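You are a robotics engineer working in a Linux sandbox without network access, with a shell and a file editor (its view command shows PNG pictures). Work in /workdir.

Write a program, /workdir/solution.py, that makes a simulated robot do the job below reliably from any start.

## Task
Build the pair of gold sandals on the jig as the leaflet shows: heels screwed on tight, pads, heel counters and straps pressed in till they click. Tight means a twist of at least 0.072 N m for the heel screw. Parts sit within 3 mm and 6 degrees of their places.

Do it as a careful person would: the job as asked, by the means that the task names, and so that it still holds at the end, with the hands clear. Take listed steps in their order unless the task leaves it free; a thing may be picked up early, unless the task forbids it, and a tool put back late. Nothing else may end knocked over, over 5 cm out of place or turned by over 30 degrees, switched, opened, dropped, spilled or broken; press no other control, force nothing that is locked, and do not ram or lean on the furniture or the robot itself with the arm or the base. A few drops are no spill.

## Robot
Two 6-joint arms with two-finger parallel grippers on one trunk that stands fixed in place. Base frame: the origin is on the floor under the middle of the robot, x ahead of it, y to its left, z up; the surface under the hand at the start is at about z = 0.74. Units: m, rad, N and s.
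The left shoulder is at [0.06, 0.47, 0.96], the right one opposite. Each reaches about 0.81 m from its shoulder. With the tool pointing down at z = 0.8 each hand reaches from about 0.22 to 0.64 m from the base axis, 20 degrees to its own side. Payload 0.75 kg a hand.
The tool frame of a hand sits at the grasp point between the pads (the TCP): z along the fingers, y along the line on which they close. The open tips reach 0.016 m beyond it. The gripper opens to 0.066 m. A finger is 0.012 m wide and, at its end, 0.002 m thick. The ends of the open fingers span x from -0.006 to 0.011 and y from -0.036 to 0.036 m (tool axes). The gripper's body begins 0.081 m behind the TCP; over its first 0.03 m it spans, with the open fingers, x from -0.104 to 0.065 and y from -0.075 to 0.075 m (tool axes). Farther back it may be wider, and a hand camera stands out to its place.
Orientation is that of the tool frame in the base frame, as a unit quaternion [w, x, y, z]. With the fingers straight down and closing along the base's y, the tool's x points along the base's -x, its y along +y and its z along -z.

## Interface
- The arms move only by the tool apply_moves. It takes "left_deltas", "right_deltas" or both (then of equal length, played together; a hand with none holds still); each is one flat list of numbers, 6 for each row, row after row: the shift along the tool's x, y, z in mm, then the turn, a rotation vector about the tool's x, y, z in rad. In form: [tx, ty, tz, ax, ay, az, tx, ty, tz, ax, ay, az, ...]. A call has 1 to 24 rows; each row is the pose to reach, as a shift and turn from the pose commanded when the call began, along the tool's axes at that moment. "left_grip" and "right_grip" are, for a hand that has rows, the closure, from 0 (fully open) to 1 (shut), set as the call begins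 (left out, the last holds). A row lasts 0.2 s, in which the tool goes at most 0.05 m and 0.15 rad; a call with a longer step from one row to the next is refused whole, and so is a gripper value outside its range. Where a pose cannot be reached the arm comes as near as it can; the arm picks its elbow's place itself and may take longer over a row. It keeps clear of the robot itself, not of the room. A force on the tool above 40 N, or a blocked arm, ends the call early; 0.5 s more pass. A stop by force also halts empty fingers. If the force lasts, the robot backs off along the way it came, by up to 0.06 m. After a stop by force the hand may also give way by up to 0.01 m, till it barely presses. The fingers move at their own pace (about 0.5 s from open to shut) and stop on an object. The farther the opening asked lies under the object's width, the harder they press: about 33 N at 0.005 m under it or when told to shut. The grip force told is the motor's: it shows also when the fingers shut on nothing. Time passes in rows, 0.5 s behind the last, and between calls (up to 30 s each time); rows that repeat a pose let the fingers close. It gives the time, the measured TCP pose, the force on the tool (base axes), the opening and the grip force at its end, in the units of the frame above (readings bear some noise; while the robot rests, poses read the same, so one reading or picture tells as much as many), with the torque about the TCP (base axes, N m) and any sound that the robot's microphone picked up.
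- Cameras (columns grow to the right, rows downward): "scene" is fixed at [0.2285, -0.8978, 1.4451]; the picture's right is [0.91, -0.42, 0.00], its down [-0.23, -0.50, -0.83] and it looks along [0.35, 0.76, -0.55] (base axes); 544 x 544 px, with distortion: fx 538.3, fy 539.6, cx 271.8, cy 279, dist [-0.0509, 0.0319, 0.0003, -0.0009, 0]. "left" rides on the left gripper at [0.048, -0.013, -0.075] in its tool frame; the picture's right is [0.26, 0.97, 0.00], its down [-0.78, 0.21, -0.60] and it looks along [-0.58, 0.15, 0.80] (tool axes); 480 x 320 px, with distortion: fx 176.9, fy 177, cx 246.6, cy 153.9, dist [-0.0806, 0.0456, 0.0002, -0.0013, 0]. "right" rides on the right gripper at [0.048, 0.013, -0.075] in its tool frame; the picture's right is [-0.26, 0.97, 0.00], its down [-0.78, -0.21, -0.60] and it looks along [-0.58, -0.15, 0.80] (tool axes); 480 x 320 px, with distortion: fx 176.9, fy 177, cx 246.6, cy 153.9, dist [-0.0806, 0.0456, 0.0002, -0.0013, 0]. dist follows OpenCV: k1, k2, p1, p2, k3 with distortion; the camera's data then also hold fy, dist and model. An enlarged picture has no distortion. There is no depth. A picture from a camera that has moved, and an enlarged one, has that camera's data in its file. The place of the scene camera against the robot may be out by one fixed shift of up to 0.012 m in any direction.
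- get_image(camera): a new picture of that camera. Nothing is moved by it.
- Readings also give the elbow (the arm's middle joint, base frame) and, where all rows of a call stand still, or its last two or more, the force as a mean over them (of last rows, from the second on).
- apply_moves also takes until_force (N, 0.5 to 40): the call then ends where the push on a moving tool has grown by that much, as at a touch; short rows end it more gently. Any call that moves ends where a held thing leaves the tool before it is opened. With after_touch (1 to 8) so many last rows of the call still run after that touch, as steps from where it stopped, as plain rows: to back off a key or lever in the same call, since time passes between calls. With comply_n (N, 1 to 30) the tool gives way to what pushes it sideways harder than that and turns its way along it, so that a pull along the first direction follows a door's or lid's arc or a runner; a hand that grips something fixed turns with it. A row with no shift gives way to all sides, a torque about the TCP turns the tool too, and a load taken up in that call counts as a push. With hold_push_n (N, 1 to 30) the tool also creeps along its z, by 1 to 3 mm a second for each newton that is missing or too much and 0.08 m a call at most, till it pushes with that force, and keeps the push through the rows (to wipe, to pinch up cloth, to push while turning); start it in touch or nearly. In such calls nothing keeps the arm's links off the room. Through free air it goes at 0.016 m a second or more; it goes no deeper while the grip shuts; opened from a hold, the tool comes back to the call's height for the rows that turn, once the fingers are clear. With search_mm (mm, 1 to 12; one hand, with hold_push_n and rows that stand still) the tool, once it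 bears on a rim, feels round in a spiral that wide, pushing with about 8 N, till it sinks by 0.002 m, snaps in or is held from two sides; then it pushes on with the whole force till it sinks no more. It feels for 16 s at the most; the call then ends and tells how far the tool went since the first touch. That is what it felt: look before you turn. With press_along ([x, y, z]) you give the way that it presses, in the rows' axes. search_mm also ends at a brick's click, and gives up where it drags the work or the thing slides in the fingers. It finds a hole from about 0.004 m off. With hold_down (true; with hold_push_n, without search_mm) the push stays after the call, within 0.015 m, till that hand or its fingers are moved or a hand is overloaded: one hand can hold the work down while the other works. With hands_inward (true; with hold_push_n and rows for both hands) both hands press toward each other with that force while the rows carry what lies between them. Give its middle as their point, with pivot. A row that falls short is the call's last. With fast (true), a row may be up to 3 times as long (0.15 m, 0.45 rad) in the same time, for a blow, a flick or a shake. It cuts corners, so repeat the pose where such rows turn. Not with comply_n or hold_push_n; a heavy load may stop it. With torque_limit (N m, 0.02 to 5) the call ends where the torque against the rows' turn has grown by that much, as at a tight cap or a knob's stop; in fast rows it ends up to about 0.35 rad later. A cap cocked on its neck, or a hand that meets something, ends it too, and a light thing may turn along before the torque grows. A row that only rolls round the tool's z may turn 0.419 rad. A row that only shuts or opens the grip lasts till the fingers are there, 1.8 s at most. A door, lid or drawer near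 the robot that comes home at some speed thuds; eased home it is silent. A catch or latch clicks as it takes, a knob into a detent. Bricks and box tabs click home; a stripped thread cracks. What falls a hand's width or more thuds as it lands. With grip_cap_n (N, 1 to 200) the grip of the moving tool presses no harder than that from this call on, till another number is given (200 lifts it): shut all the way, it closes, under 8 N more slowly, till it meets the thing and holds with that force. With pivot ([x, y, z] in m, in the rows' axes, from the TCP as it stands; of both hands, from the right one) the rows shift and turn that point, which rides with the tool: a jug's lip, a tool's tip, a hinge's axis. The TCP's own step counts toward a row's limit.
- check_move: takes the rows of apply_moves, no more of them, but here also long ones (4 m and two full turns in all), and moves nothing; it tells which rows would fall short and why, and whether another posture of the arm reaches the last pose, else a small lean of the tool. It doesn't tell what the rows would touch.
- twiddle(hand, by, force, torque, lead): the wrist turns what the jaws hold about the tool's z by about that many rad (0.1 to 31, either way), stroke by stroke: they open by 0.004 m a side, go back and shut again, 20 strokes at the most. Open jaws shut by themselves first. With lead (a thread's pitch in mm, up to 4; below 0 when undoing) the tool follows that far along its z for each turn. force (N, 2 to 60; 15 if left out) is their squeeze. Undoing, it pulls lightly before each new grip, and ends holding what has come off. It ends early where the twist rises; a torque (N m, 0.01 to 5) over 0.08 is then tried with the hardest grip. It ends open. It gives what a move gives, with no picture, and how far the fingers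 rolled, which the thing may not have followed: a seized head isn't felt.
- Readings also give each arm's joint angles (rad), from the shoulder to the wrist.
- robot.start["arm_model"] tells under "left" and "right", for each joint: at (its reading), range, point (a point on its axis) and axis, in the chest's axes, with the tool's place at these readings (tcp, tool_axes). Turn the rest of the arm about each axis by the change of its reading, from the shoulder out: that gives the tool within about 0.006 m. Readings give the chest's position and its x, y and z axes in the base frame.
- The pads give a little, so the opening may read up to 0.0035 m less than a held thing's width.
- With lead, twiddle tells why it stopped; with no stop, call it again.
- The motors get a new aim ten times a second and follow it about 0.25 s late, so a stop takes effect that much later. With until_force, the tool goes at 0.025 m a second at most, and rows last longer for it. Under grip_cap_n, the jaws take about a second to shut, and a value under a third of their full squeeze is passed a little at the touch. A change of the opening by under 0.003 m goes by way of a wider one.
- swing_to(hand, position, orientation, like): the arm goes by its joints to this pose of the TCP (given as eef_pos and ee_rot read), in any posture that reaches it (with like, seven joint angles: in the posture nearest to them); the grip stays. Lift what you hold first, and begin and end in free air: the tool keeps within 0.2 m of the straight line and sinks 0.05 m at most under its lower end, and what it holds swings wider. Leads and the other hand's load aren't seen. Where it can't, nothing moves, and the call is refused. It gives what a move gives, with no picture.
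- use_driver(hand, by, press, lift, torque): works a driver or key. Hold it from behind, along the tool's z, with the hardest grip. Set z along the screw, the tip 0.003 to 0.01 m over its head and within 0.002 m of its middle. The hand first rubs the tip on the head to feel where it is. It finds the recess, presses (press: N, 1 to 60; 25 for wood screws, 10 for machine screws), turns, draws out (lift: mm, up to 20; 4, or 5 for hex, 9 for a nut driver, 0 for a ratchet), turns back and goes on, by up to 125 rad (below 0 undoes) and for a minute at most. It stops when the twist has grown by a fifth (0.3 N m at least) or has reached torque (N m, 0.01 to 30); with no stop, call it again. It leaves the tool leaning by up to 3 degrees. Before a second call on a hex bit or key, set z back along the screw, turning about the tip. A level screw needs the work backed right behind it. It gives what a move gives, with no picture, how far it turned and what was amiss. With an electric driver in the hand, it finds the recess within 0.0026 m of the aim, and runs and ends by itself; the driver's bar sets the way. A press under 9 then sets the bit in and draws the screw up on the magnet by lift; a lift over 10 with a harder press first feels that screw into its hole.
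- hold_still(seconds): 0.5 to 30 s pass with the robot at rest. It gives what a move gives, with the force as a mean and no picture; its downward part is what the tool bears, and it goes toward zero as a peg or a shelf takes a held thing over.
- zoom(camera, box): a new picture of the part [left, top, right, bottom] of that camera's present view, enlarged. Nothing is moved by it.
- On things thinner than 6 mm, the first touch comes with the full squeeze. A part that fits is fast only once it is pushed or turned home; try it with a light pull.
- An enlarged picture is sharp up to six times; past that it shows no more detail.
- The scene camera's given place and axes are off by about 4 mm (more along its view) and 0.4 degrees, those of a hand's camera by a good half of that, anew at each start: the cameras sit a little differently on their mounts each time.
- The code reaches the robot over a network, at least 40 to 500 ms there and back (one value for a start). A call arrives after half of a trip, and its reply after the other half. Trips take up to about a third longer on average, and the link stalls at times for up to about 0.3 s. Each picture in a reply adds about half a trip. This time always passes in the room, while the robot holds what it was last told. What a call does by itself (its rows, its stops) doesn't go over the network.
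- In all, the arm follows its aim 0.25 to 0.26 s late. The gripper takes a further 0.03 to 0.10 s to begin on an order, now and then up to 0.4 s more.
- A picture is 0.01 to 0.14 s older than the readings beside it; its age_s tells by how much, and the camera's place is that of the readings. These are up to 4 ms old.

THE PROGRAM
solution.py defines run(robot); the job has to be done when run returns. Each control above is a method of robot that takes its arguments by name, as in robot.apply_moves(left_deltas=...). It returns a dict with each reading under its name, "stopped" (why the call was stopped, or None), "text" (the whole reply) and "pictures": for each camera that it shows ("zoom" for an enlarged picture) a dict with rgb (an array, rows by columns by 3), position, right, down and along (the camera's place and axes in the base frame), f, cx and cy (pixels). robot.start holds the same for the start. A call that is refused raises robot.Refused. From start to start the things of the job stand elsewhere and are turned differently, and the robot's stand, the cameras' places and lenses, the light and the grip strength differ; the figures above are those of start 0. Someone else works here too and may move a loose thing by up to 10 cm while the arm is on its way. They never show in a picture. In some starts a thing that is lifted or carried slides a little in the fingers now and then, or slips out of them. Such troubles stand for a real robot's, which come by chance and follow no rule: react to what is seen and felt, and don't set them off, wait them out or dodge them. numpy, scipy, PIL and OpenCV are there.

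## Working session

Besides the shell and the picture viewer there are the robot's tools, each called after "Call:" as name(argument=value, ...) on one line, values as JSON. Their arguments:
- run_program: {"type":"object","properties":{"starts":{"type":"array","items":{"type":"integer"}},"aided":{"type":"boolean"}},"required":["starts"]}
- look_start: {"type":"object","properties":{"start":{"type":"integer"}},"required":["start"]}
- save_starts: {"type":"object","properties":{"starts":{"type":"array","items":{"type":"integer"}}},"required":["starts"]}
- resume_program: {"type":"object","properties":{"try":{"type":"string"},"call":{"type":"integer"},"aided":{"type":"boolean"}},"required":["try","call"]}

Start 0 reads:
clock: 0.0
left_eef_pos: [0.3689, 0.1971, 1.0046]
left_ee_rot: [-0.005, 0.0, 1.0, 0.004]
left_contact_force: [-0.2, -0.3, 0.2]
left_moment: [-0.02, 0.01, 0.0]
left_finger_gap: 0.0661
left_finger_force: 0.1
left_joint angles: [0.724, 0.197, 0.0, 1.501, 0.002, 1.457, 0.723]
left_elbow: [0.1467, 0.3909, 1.2409]
right_eef_pos: [0.3319, -0.1228, 0.9882]
right_ee_rot: [-0.003, 0.0, 1.0, -0.005]
right_contact_force: [0.1, -0.1, 0.4]
right_moment: [0.02, -0.01, 0.01]
right_finger_gap: 0.066
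right_finger_force: 0.0
right_joint angles: [0.906, 0.304, 0.0, 1.403, 0.0, 1.449, 0.906]
right_elbow: [0.1491, -0.357, 1.2287]
chest position: [-0.0001, 0.0, 0.96]
chest axes: [[1.0, 0.0, 0.0], [0.0, 1.0, 0.0], [0.0, 0.0, 1.0]]
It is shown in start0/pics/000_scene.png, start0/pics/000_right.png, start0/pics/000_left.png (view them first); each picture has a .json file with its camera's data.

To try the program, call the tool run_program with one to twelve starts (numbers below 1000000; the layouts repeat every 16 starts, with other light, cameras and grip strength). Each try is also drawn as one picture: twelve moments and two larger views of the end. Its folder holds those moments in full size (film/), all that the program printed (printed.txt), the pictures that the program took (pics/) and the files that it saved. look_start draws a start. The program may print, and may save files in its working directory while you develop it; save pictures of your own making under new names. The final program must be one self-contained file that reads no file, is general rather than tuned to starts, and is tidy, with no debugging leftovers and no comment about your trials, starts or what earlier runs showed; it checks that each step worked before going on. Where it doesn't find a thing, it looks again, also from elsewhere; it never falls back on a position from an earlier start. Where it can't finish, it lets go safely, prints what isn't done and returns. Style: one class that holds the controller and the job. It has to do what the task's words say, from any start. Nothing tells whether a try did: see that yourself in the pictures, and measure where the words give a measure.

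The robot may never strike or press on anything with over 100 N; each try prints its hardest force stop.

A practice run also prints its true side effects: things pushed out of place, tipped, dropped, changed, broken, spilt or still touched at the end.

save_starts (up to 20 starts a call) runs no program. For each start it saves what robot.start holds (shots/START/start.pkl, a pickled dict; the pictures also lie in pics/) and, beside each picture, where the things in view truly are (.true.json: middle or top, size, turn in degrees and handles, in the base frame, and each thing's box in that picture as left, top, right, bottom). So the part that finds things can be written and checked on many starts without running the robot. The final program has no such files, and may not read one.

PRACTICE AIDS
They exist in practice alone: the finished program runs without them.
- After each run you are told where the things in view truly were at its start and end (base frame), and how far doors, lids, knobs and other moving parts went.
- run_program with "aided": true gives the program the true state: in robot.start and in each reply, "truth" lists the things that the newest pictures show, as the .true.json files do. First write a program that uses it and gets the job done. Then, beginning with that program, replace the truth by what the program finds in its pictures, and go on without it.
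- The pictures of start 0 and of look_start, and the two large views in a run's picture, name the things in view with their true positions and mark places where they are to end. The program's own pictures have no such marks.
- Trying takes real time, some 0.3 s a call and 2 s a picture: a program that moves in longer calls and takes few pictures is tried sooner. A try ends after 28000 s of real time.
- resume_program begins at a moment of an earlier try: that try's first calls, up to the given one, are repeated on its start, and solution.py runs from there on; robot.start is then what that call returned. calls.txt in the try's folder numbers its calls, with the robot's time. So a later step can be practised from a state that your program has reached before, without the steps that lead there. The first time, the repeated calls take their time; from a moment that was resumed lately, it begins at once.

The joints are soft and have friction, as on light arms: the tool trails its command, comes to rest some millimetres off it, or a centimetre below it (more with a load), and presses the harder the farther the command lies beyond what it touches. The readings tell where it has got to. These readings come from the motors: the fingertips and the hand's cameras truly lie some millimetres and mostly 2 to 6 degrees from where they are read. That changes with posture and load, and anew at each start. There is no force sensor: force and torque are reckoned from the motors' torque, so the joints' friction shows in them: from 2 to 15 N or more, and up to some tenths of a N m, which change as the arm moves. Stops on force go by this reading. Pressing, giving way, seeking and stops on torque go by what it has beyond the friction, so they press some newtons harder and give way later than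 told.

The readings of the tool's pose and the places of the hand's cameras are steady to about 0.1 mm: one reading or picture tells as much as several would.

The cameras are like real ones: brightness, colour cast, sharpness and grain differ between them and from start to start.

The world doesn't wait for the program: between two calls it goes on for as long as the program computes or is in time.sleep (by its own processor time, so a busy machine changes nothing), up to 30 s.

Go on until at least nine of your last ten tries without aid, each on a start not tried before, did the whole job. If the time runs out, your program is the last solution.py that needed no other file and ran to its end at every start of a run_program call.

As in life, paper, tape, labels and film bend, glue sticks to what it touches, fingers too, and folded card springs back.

```bash
cd /workdir && ls -laR . | head -50 && cat start0/pics/*.json; nproc; free -g; python3 -V
```

```text
.:
total 16
drwxr-xr-x  4 agent agent 4096 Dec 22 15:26 .
drwxr-xr-x 22 root  root  4096 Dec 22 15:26 ..
drwxr-xr-x  2 agent agent 4096 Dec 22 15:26 pics
drwxr-xr-x  3 agent agent 4096 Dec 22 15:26 start0

./pics:
total 8
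drwxr-xr-x 2 agent agent 4096 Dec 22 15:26 .
drwxr-xr-x 4 agent agent 4096 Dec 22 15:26 ..

./start0:
total 12
drwxr-xr-x 3 agent agent 4096 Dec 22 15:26 .
drwxr-xr-x 4 agent agent 4096 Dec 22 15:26 ..
drwxr-xr-x 2 agent agent 4096 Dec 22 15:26 pics

./start0/pics:
total 852
drwxr-xr-x 2 agent agent   4096 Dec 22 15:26 .
drwxr-xr-x 3 agent agent   4096 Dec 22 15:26 ..
-rw-r--r-- 1 agent agent    273 Jan  1  1970 000_left.json
-rw-r--r-- 1 agent agent 214008 Jan  1  1970 000_left.png
-rw-r--r-- 1 agent agent    280 Jan  1  1970 000_right.json
-rw-r--r-- 1 agent agent 220956 Jan  1  1970 000_right.png
-rw-r--r-- 1 agent agent    276 Jan  1  1970 000_scene.json
-rw-r--r-- 1 agent agent 411471 Jan  1  1970 000_scene.png
{"position": [0.3212, 0.183, 1.0793], "right": [-0.2558, 0.9667, 0.0106], "down": [0.7808, 0.2002, 0.5918], "along": [0.57, 0.1596, -0.806], "f": 176.9, "cx": 246.6, "cy": 153.9, "fy": 177.0, "dist": [-0.0806, 0.0456, 0.0002, -0.0013, 0], "model": "radial", "age_s": 0.096}{"position": [0.2843, -0.1092, 1.0632], "right": [0.2554, 0.9667, -0.0118], "down": [0.7789, -0.1986, 0.5948], "along": [0.5727, -0.1611, -0.8038], "f": 176.9, "cx": 246.6, "cy": 153.9, "fy": 177.0, "dist": [-0.0806, 0.0456, 0.0002, -0.0013, 0], "model": "radial", "age_s": 0.123}{"position": [0.2285, -0.8978, 1.4451], "right": [0.9064, -0.4224, 0.0], "down": [-0.2337, -0.5015, -0.833], "along": [0.3519, 0.755, -0.5533], "f": 538.3, "cx": 271.8, "cy": 279.0, "fy": 539.6, "dist": [-0.0509, 0.0319, 0.0003, -0.0009, 0], "model": "radial", "age_s": 0.108}2
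               total        used        free      shared  buff/cache   available
Mem:               3           0           3           0           0           3
Swap:              0           0           0
Python 3.13.15
```

View /workdir/start0/pics/000_scene.png

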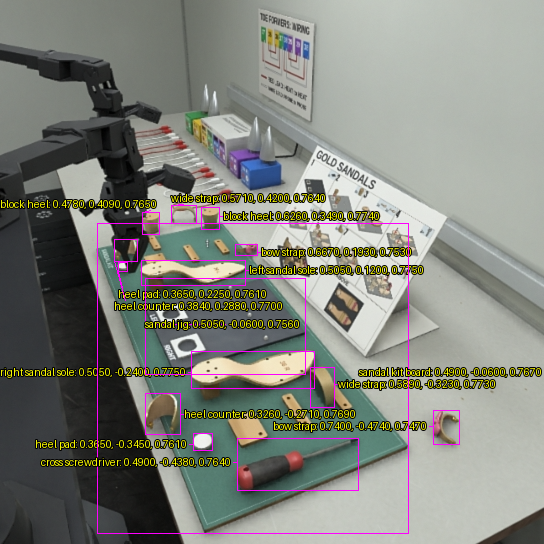

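View /workdir/start0/pics/000_right.png

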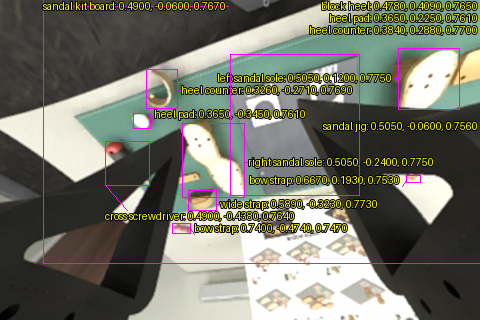

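View /workdir/start0/pics/000_left.png

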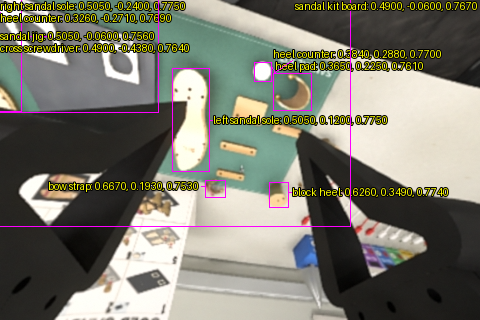

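Call:
save_starts(starts=[0,1,2,3,4,5,6,7,8,9,10,11,12,13,14,15])

```text
shots/0: start.pkl, pics/000_scene.true.json, pics/000_right.true.json, pics/000_left.true.json
shots/1: start.pkl, pics/000_scene.true.json, pics/000_right.true.json, pics/000_left.true.json
shots/2: start.pkl, pics/000_scene.true.json, pics/000_right.true.json, pics/000_left.true.json
shots/3: start.pkl, pics/000_scene.true.json, pics/000_right.true.json, pics/000_left.true.json
shots/4: start.pkl, pics/000_scene.true.json, pics/000_right.true.json, pics/000_left.true.json
shots/5: start.pkl, pics/000_scene.true.json, pics/000_right.true.json, pics/000_left.true.json
shots/6: start.pkl, pics/000_scene.true.json, pics/000_right.true.json, pics/000_left.true.json
shots/7: start.pkl, pics/000_scene.true.json, pics/000_right.true.json, pics/000_left.true.json
shots/8: start.pkl, pics/000_scene.true.json, pics/000_right.true.json, pics/000_left.true.json
shots/9: start.pkl, pics/000_scene.true.json, pics/000_right.true.json, pics/000_left.true.json
shots/10: start.pkl, pics/000_scene.true.json, pics/000_right.true.json, pics/000_left.true.json
shots/11: start.pkl, pics/000_scene.true.json, pics/000_right.true.json, pics/000_left.true.json
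shots/12: start.pkl, pics/000_scene.true.json, pics/000_right.true.json, pics/000_left.true.json
shots/13: start.pkl, pics/000_scene.true.json, pics/000_right.true.json, pics/000_left.true.json
shots/14: start.pkl, pics/000_scene.true.json, pics/000_right.true.json, pics/000_left.true.json
shots/15: start.pkl, pics/000_scene.true.json, pics/000_right.true.json, pics/000_left.true.json
```

```bash
cd /workdir && cat > solution.py <<'EOF'
def run(robot):
    s = robot.start
    for k, v in s.items():
        if k != 'pictures':
            print(k, ':', v)
    for box in [[270,140,450,360],[290,140,380,230],[360,170,450,260],[270,200,360,290],[340,230,430,320],[300,270,390,360],
                [100,190,280,370],[120,190,210,280],[180,190,270,280],[140,270,320,450],[130,380,250,500],[230,340,350,460],[220,400,370,544],[400,380,490,470]]:
        r = robot.zoom(camera='scene', box=box)
        print(r['text'])
EOF
```

```text
(no output)
```

Call:
run_program(starts=[0], aided=true)

```text
start 0: the program ran to its end; ended at 3 s after 14 calls; force stops 0; side effects: none; picture: runs/002_start0/film.png
truly, at the start (base frame, m): block heel middle [0.626, 0.349, 0.774], turned 47.0 degrees; left sandal sole middle [0.505, 0.12, 0.775], turned -90.0 degrees; block heel middle [0.478, 0.409, 0.765], turned 120.0 degrees; right sandal sole middle [0.505, -0.24, 0.775], turned -90.0 degrees; heel pad middle [0.365, 0.225, 0.761], turned -90.0 degrees; heel counter middle [0.384, 0.288, 0.77], turned 166.0 degrees; wide strap middle [0.571, 0.42, 0.764], turned 160.0 degrees; bow strap middle [0.667, 0.193, 0.753], turned -148.0 degrees; heel pad middle [0.365, -0.345, 0.761], turned -90.0 degrees; heel counter middle [0.326, -0.271, 0.769], turned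 138.0 degrees; wide strap middle [0.589, -0.323, 0.773], turned -94.0 degrees; bow strap middle [0.74, -0.474, 0.747], turned 43.0 degrees; sandal kit board middle [0.49, -0.06, 0.767], turned -90.0 degrees; sandal jig middle [0.505, -0.06, 0.756], turned -90.0 degrees; cross screwdriver middle [0.49, -0.438, 0.764], turned 0.0 degrees
truly, at the end (base frame, m): block heel middle [0.626, 0.349, 0.774], turned 47.0 degrees; left sandal sole middle [0.505, 0.12, 0.775], turned -90.0 degrees; block heel middle [0.478, 0.409, 0.765], turned 120.0 degrees; right sandal sole middle [0.505, -0.24, 0.775], turned -90.0 degrees; heel pad middle [0.365, 0.225, 0.761], turned -90.0 degrees; heel counter middle [0.384, 0.288, 0.77], turned 166.0 degrees; wide strap middle [0.571, 0.42, 0.764], turned 160.0 degrees; bow strap middle [0.667, 0.193, 0.753], turned -148.0 degrees; heel pad middle [0.365, -0.345, 0.761], turned -90.0 degrees; heel counter middle [0.326, -0.271, 0.769], turned 138.0 degrees; wide strap middle [0.589, -0.323, 0.773], turned -94.0 degrees; bow strap middle [0.74, -0.474, 0.747], turned 43.0 degrees; sandal kit board middle [0.49, -0.06, 0.767], turned -90.0 degrees; sandal jig middle [0.505, -0.06, 0.756], turned -90.0 degrees; cross screwdriver middle [0.49, -0.438, 0.764], turned 0.0 degrees
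 {'name': 'sandal jig', 'centre': [0.505, -0.06, 0.756], 'size': [0.216, 0.27, 0.015], 'yaw': -90.0, 'tilt': 0, 'foot_top_z': [0.749, 0.764]}, {'name': 'cross screwdriver', 'centre': [0.49, -0.438, 0.764], 'size': [0.204, 0.034, 0.031], 'yaw': 0.0, 'tilt': 0, 'foot_top_z': [0.749, 0.78], 'handles': [[0.434, -0.438, 0.764]]}]
arm_model : {'left': {'at': [0.72344, 0.19792, 0.0, 1.50046, 0.00122, 1.45752, 0.72187], 'range': [[-3.05433, 3.05433], [-1.81514, 1.22173], [0.0, 0.0], [0.03491, 3.10669], [-3.05433, 3.05433], [-1.8326, 2.19911], [-3.05433, 3.05433]], 'point': [[0.06, 0.47, -0.048], [0.06, 0.47, 0.0], [0.06, 0.47, 0.0], [0.148, 0.3923, 0.2824], [0.2967, 0.261, 0.257], [0.371, 0.1953, 0.2442], [0.3698, 0.1962, 0.1395]], 'axis': [[0.0, 0.0, -1.0], [0.662, 0.7495, 0.0], [0.0, 0.0, 0.0], [0.662, 0.7495, 0.0], [-0.7434, 0.6566, 0.1273], [0.6619, 0.7496, -0.0013], [0.0116, -0.0085, 0.9999]], 'slides': [False, False, False, False, False, False, False], 'tcp': [0.3688, 0.197, 0.0445], 'tool_axes': [[-0.9999, 0.0007, 0.0108], [0.0008, 1.0, 0.0085], [-0.0108, 0.0085, -0.9999]]}, 'right': {'at': [0.90617, 0.30334, 0.0, 1.40307, -0.00052, 1.44897, 0.90548], 'range': [[-3.05433, 3.05433], [-1.81514, 1.22173], [0.0, 0.0], [0.03491, 3.10669], [-3.05433, 3.05433], [-1.8326, 2.19911], [-3.05433, 3.05433]], 'point': [[0.06, -0.47, -0.0481], [0.06, -0.47, 0.0], [0.06, -0.47, 0.0], [0.1503, -0.3547, 0.2685], [0.2725, -0.1987, 0.2415], [0.3336, -0.1207, 0.228], [0.3328, -0.1219, 0.1233]], 'axis': [[0.0, 0.0, 1.0], [-0.7872, 0.6167, 0.0], [0.0, 0.0, 0.0], [-0.7872, 0.6167, 0.0], [0.611, 0.78, -0.1351], [-0.7872, 0.6167, -0.0005], [-0.0081, -0.0111, -0.9999]], 'slides': [False, False, False, False, False, False, False], 'tcp': [0.3321, -0.1229, 0.0283], 'tool_axes': [[-1.0, 0.0, 0.0073],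 [0.0, 0.9999, -0.0111], [-0.0073, -0.0111, -0.9999]]}}
2.46 times; it has an f, cx and cy of its own
6.00 times; it has an f, cx and cy of its own
5.96 times; it has an f, cx and cy of its own
6.03 times; it has an f, cx and cy of its own
5.99 times; it has an f, cx and cy of its own
6.01 times; it has an f, cx and cy of its own
3.01 times; it has an f, cx and cy of its own
6.00 times; it has an f, cx and cy of its own
6.03 times; it has an f, cx and cy of its own
3.00 times; it has an f, cx and cy of its own
4.47 times; it has an f, cx and cy of its own
4.50 times; it has an f, cx and cy of its own
3.58 times; it has an f, cx and cy of its own
5.89 times; it has an f, cx and cy of its own
```

```bash
cd /workdir && ls -R runs | head -60; cat runs/002_start0/printed.txt | cut -c1-6000; cat runs/002_start0/calls.txt; cat shots/0/pics/000_scene.true.json; cat runs/002_start0/pics/002*.json
```

```text
runs:
002_start0

runs/002_start0:
calls.txt
film
film.png
pics
printed.txt
solution.py

runs/002_start0/film:
00_0s.png
01_0s.png
02_0s.png
03_0s.png
04_0s.png
05_0s.png
06_3s.png
07_3s.png
08_3s.png
09_3s.png
10_3s.png
11_3s.png

runs/002_start0/pics:
000_left.json
000_left.png
000_right.json
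000_right.png
000_scene.json
000_scene.png
001_zoom.json
001_zoom.png
002_zoom.json
002_zoom.png
003_zoom.json
003_zoom.png
004_zoom.json
004_zoom.png
005_zoom.json
005_zoom.png
006_zoom.json
006_zoom.png
007_zoom.json
007_zoom.png
008_zoom.json
008_zoom.png
009_zoom.json
009_zoom.png
010_zoom.json
010_zoom.png
011_zoom.json
011_zoom.png
012_zoom.json
012_zoom.png
013_zoom.json
013_zoom.png
014_zoom.json
014_zoom.png
stopped : None
text : clock: 0.0
left_eef_pos: [0.3689, 0.1971, 1.0046]
left_ee_rot: [-0.005, 0.0, 1.0, 0.004]
left_contact_force: [-0.2, -0.3, 0.2]
left_moment: [-0.02, 0.01, 0.0]
left_finger_gap: 0.0661
left_finger_force: 0.1
left_joint angles: [0.724, 0.197, 0.0, 1.501, 0.002, 1.457, 0.723]
left_elbow: [0.1467, 0.3909, 1.2409]
right_eef_pos: [0.3319, -0.1228, 0.9882]
right_ee_rot: [-0.003, 0.0, 1.0, -0.005]
right_contact_force: [0.1, -0.1, 0.4]
right_moment: [0.02, -0.01, 0.01]
right_finger_gap: 0.066
right_finger_force: 0.0
right_joint angles: [0.906, 0.304, 0.0, 1.403, 0.0, 1.449, 0.906]
right_elbow: [0.1491, -0.357, 1.2287]
chest position: [-0.0001, 0.0, 0.96]
chest axes: [[1.0, 0.0, 0.0], [0.0, 1.0, 0.0], [0.0, 0.0, 1.0]]
clock : 0.0
left_eef_pos : [0.3689, 0.1971, 1.0046]
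left_ee_rot : [-0.005, 0.0, 1.0, 0.004]
left_contact_force : [-0.2, -0.3, 0.2]
left_moment : [-0.02, 0.01, 0.0]
left_finger_gap : 0.0661
left_finger_force : 0.1
left_joint angles : [0.724, 0.197, 0.0, 1.501, 0.002, 1.457, 0.723]
left_elbow : [0.1467, 0.3909, 1.2409]
right_eef_pos : [0.3319, -0.1228, 0.9882]
right_ee_rot : [-0.003, 0.0, 1.0, -0.005]
right_contact_force : [0.1, -0.1, 0.4]
right_moment : [0.02, -0.01, 0.01]
right_finger_gap : 0.066
right_finger_force : 0.0
right_joint angles : [0.906, 0.304, 0.0, 1.403, 0.0, 1.449, 0.906]
right_elbow : [0.1491, -0.357, 1.2287]
chest position : [-0.0001, 0.0, 0.96]
chest axes : [[1.0, 0.0, 0.0], [0.0, 1.0, 0.0], [0.0, 0.0, 1.0]]
truth : [{'name': 'block heel', 'centre': [0.626, 0.349, 0.774], 'size': [0.046, 0.043, 0.05], 'yaw': 47.0, 'tilt': 0, 'foot_top_z': [0.749, 0.799]}, {'name': 'left sandal sole', 'centre': [0.505, 0.12, 0.775], 'size': [0.074, 0.24, 0.053], 'yaw': -90.0, 'tilt': 0, 'foot_top_z': [0.749, 0.802]}, {'name': 'block heel', 'centre': [0.478, 0.409, 0.765], 'size': [0.046, 0.043, 0.05], 'yaw': 120.0, 'tilt': 0, 'foot_top_z': [0.74, 0.79]}, {'name': 'right sandal sole', 'centre': [0.505, -0.24, 0.775], 'size': [0.074, 0.24, 0.053], 'yaw': -90.0, 'tilt': 0, 'foot_top_z': [0.749, 0.802]}, {'name': 'heel pad', 'centre': [0.365, 0.225, 0.761], 'size': [0.029, 0.029, 0.008], 'yaw': -90.0, 'tilt': 0, 'foot_top_z': [0.757, 0.765]}, {'name': 'heel counter', 'centre': [0.384, 0.288, 0.77], 'size': [0.054, 0.042, 0.048], 'yaw': 166.0, 'tilt': 11, 'foot_top_z': [0.742, 0.798]}, {'name': 'wide strap', 'centre': [0.571, 0.42, 0.764], 'size': [0.069, 0.022, 0.048], 'yaw': 160.0, 'tilt': 0, 'foot_top_z': [0.74, 0.788]}, {'name': 'bow strap', 'centre': [0.667, 0.193, 0.753], 'size': [0.057, 0.022, 0.04], 'yaw': -148.0, 'tilt':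 80, 'foot_top_z': [0.732, 0.773]}, {'name': 'heel pad', 'centre': [0.365, -0.345, 0.761], 'size': [0.029, 0.029, 0.008], 'yaw': -90.0, 'tilt': 0, 'foot_top_z': [0.757, 0.765]}, {'name': 'heel counter', 'centre': [0.326, -0.271, 0.769], 'size': [0.054, 0.042, 0.048], 'yaw': 138.0, 'tilt': 9, 'foot_top_z': [0.74, 0.798]}, {'name': 'wide strap', 'centre': [0.589, -0.323, 0.773], 'size': [0.069, 0.022, 0.048], 'yaw': -94.0, 'tilt': 0, 'foot_top_z': [0.749, 0.797]}, {'name': 'bow strap', 'centre': [0.74, -0.474, 0.747], 'size': [0.057, 0.022, 0.04], 'yaw': 43.0, 'tilt': 75, 'foot_top_z': [0.732, 0.763]}, {'name': 'sandal kit board', 'centre': [0.49, -0.06, 0.767], 'size': [0.84, 0.34, 0.054], 'yaw': -90.0, 'tilt': 0, 'foot_top_z': [0.74, 0.794]}, {'name': 'sandal jig', 'centre': [0.505, -0.06, 0.756], 'size': [0.216, 0.27, 0.015], 'yaw': -90.0, 'tilt': 0, 'foot_top_z': [0.749, 0.764]}, {'name': 'cross screwdriver', 'centre': [0.49, -0.438, 0.764], 'size': [0.204, 0.034, 0.031], 'yaw': 0.0, 'tilt': 0, 'foot_top_z': [0.749, 0.78], 'handles': [[0.434, -0.438, 0.764]]}]
arm_model : {'left': {'at': [0.72344, 0.19792, 0.0, 1.50046, 0.00122, 1.45752, 0.72187], 'range': [[-3.05433, 3.05433], [-1.81514, 1.22173], [0.0, 0.0], [0.03491, 3.10669], [-3.05433, 3.05433], [-1.8326, 2.19911], [-3.05433, 3.05433]], 'point': [[0.06, 0.47, -0.048], [0.06, 0.47, 0.0], [0.06, 0.47, 0.0], [0.148, 0.3923, 0.2824], [0.2967, 0.261, 0.257], [0.371, 0.1953, 0.2442], [0.3698, 0.1962, 0.1395]], 'axis': [[0.0, 0.0, -1.0], [0.662, 0.7495, 0.0], [0.0, 0.0, 0.0], [0.662, 0.7495, 0.0], [-0.7434, 0.6566, 0.1273], [0.6619, 0.7496, -0.0013], [0.0116, -0.0085, 0.9999]], 'slides': [False, False, False, False, False, False, False], 'tcp': [0.3688, 0.197, 0.0445], 'tool_axes': [[-0.9999, 0.0007, 0.0108], [0.0008, 1.0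, 0.0085], [-0.0108, 0.0085, -0.9999]]}, 'right': {'at': [0.90617, 0.30334, 0.0, 1.40307, -0.00052, 1.44897, 0.90548], 'range': [[-3.05433, 3.05433], [-1.81514, 1.22173], [0.0, 0.0], [0.03491, 3.10669], [-3.05433, 3.05433], [-1.8326, 2.19911], [-3.05433, 3.05433]], 'point': [[0.06, -0.47, -0.0481], [0.06, -0.47, 0.0], [0.06, -0.47, 0.0], [0.1503, -0.3547, 0.2685], [0.2725, -0.1987, 0.2415], [0.3336, -0.1207, 0.228], [0.3328, -0.1219, 0.1233]], 'axis': [[0.0, 0.0, 1.0], [-0.7872, 0.6167, 0.0], [0.0, 0.0, 0.0], [-0.7872, 0.6167, 0.0], [0.611, 0.78, -0.1351], [-0.7872, 0.6167, -0.0005], [-0.0081, -0.0111, -0.9999]], 'slides': [False, False, False, False, False, False, False], 'tcp': [0.3321, -0.1229, 0.0283], 'tool_axes': [[-1.0, 0.0, 0.0073], [0.0, 0.9999, -0.0111], [-0.0073, -0.0111, -0.9999]]}}
2.46 times; it has an f, cx and cy of its own
6.00 times; it has an f, cx and cy of its own
5.96 times; it has an f, cx and cy of its own
6.03 times; it has an f, cx and cy of its own
5.99 times; it has an f, cx and cy of its own
6.01 times; it has an f, cx and cy of its own
3.01 times; it has an f, cx and cy of its own
6.00 times; it has an f, cx and cy of its own
6.03 times; it has an f, cx and cy of its own
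3.00 times; it has an f, cx and cy of its own
4.47 times; it has an f, cx and cy of its own
4.50 times; it has an f, cx and cy of its own
3.58 times; it has an f, cx and cy of its own
5.89 times; it has an f, cx and cy of its own
1 0.1 s zoom
2 0.3 s zoom
3 0.5 s zoom
4 0.7 s zoom
5 0.9 s zoom
6 1.1 s zoom
7 1.3 s zoom
8 1.6 s zoom
9 1.9 s zoom
10 2.0 s zoom
11 2.2 s zoom
12 2.4 s zoom
13 2.6 s zoom
14 2.9 s zoom
{"time_s": 0.0, "things": [{"name": "block heel", "centre": [0.626, 0.349, 0.774], "size": [0.046, 0.043, 0.05], "yaw": 47.0, "tilt": 0, "foot_top_z": [0.749, 0.799], "box": [201, 207, 219, 229]}, {"name": "left sandal sole", "centre": [0.505, 0.12, 0.775], "size": [0.074, 0.24, 0.053], "yaw": -90.0, "tilt": 0, "foot_top_z": [0.749, 0.802], "box": [141, 260, 245, 285]}, {"name": "block heel", "centre": [0.478, 0.409, 0.765], "size": [0.046, 0.043, 0.05], "yaw": 120.0, "tilt": 0, "foot_top_z": [0.74, 0.79], "box": [142, 212, 159, 234]}, {"name": "right sandal sole", "centre": [0.505, -0.24, 0.775], "size": [0.074, 0.24, 0.053], "yaw": -90.0, "tilt": 0, "foot_top_z": [0.749, 0.802], "box": [191, 351, 314, 388]}, {"name": "heel pad", "centre": [0.365, 0.225, 0.761], "size": [0.029, 0.029, 0.008], "yaw": -90.0, "tilt": 0, "foot_top_z": [0.757, 0.765], "box": [118, 262, 127, 271]}, {"name": "heel counter", "centre": [0.384, 0.288, 0.77], "size": [0.054, 0.042, 0.048], "yaw": 166.0, "tilt": 11, "foot_top_z": [0.742, 0.798], "box": [114, 239, 137, 261]}, {"name": "wide strap", "centre": [0.571, 0.42, 0.764], "size": [0.069, 0.022, 0.048], "yaw": 160.0, "tilt": 0, "foot_top_z": [0.74, 0.788], "box": [171, 205, 196, 223]}, {"name": "bow strap", "centre": [0.667, 0.193, 0.753], "size": [0.057, 0.022, 0.04], "yaw": -148.0, "tilt": 80, "foot_top_z": [0.732, 0.773], "box": [235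, 244, 257, 255]}, {"name": "heel pad", "centre": [0.365, -0.345, 0.761], "size": [0.029, 0.029, 0.008], "yaw": -90.0, "tilt": 0, "foot_top_z": [0.757, 0.765], "box": [193, 433, 212, 450]}, {"name": "heel counter", "centre": [0.326, -0.271, 0.769], "size": [0.054, 0.042, 0.048], "yaw": 138.0, "tilt": 9, "foot_top_z": [0.74, 0.798], "box": [145, 393, 180, 434]}, {"name": "wide strap", "centre": [0.589, -0.323, 0.773], "size": [0.069, 0.022, 0.048], "yaw": -94.0, "tilt": 0, "foot_top_z": [0.749, 0.797], "box": [310, 367, 334, 407]}, {"name": "bow strap", "centre": [0.74, -0.474, 0.747], "size": [0.057, 0.022, 0.04], "yaw": 43.0, "tilt": 75, "foot_top_z": [0.732, 0.763], "box": [433, 410, 459, 444]}, {"name": "sandal kit board", "centre": [0.49, -0.06, 0.767], "size": [0.84, 0.34, 0.054], "yaw": -90.0, "tilt": 0, "foot_top_z": [0.74, 0.794], "box": [97, 223, 408, 533]}, {"name": "sandal jig", "centre": [0.505, -0.06, 0.756], "size": [0.216, 0.27, 0.015], "yaw": -90.0, "tilt": 0, "foot_top_z": [0.749, 0.764], "box": [145, 278, 305, 374]}, {"name": "cross screwdriver", "centre": [0.49, -0.438, 0.764], "size": [0.204, 0.034, 0.031], "yaw": 0.0, "tilt": 0, "foot_top_z": [0.749, 0.78], "handles": [[0.434, -0.438, 0.764]], "box": [237, 438, 358, 490]}]}{"position": [0.2285, -0.8978, 1.4451], "right": [0.9064, -0.4224, 0.0], "down": [-0.2337, -0.5015, -0.833], "along": [0.3519, 0.755, -0.5533], "f": 3228.7, "cx": -109.2, "cy": 836.9, "age_s": 0.099}
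```

View /workdir/runs/002_start0/film.png

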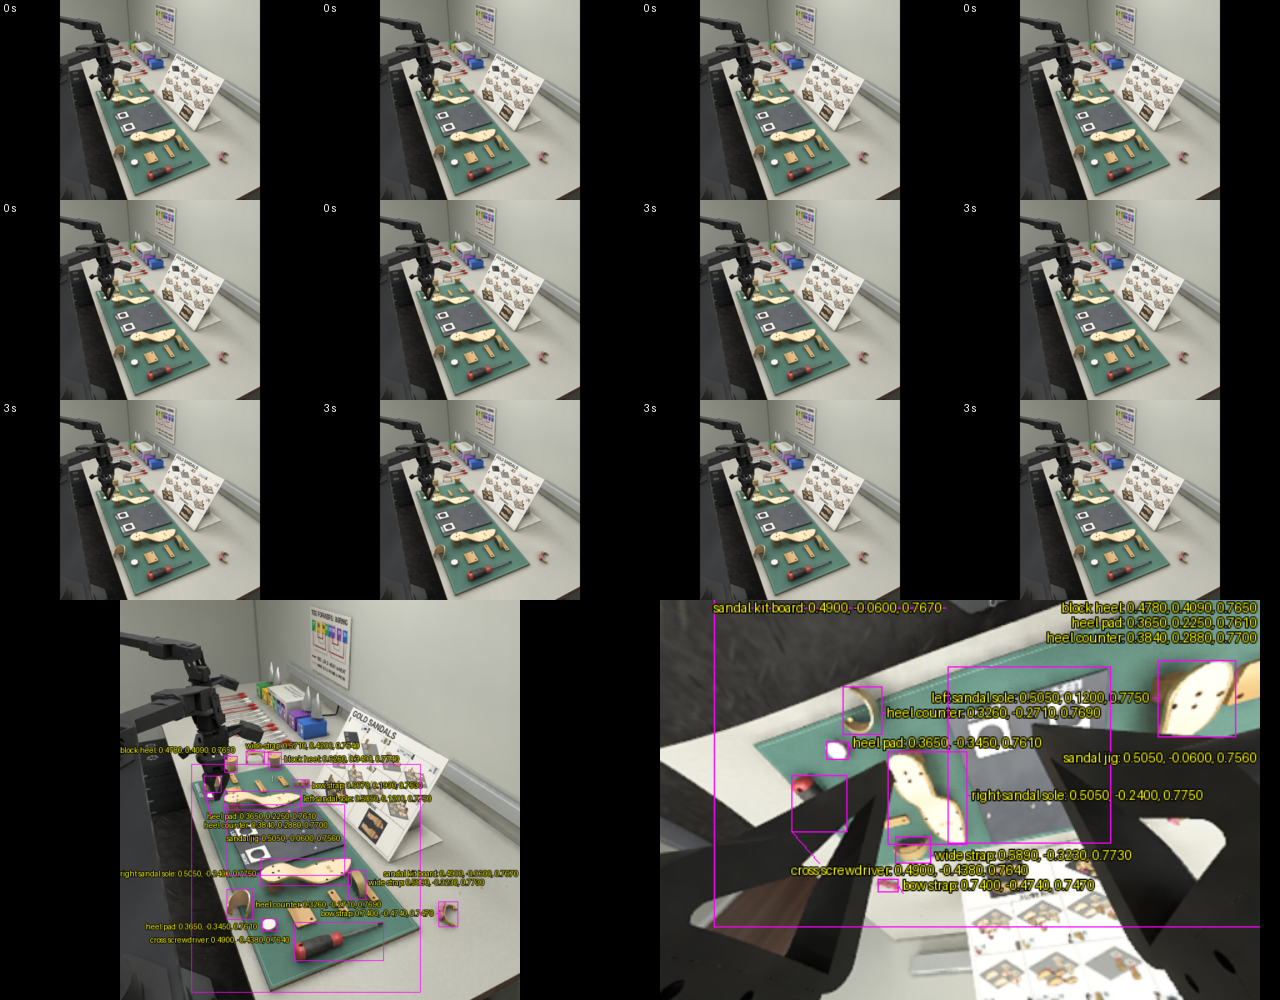

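```bash
cd /workdir && mkdir -p tools tmp && cat > tools/mont.py <<'EOF'
import sys, cv2, numpy as np
def mont(files, out, cols=2, scale=1.0):
    ims=[cv2.imread(f) if isinstance(f,str) else f for f in files]
    if scale!=1: ims=[cv2.resize(i,None,fx=scale,fy=scale,interpolation=cv2.INTER_CUBIC if scale>1 else cv2.INTER_AREA) for i in ims]
    h=max(i.shape[0] for i in ims); w=max(i.shape[1] for i in ims)
    rows=(len(ims)+cols-1)//cols
    M=np.zeros((rows*h,cols*w,3),np.uint8)
    for k,i in enumerate(ims):
        M[(k//cols)*h:(k//cols)*h+i.shape[0],(k%cols)*w:(k%cols)*w+i.shape[1]]=i
    cv2.imwrite(out,M)
if __name__=='__main__':
    mont(sys.argv[4:], sys.argv[1], int(sys.argv[2]), float(sys.argv[3]))
EOF
P=runs/002_start0/pics; python3 tools/mont.py tmp/a.png 3 1 $P/00[1-6]_zoom.png;  python3 tools/mont.py tmp/b.png 3 1 $P/00[7-9]_zoom.png $P/01[0-4]_zoom.png
```

```text
(no output)
```

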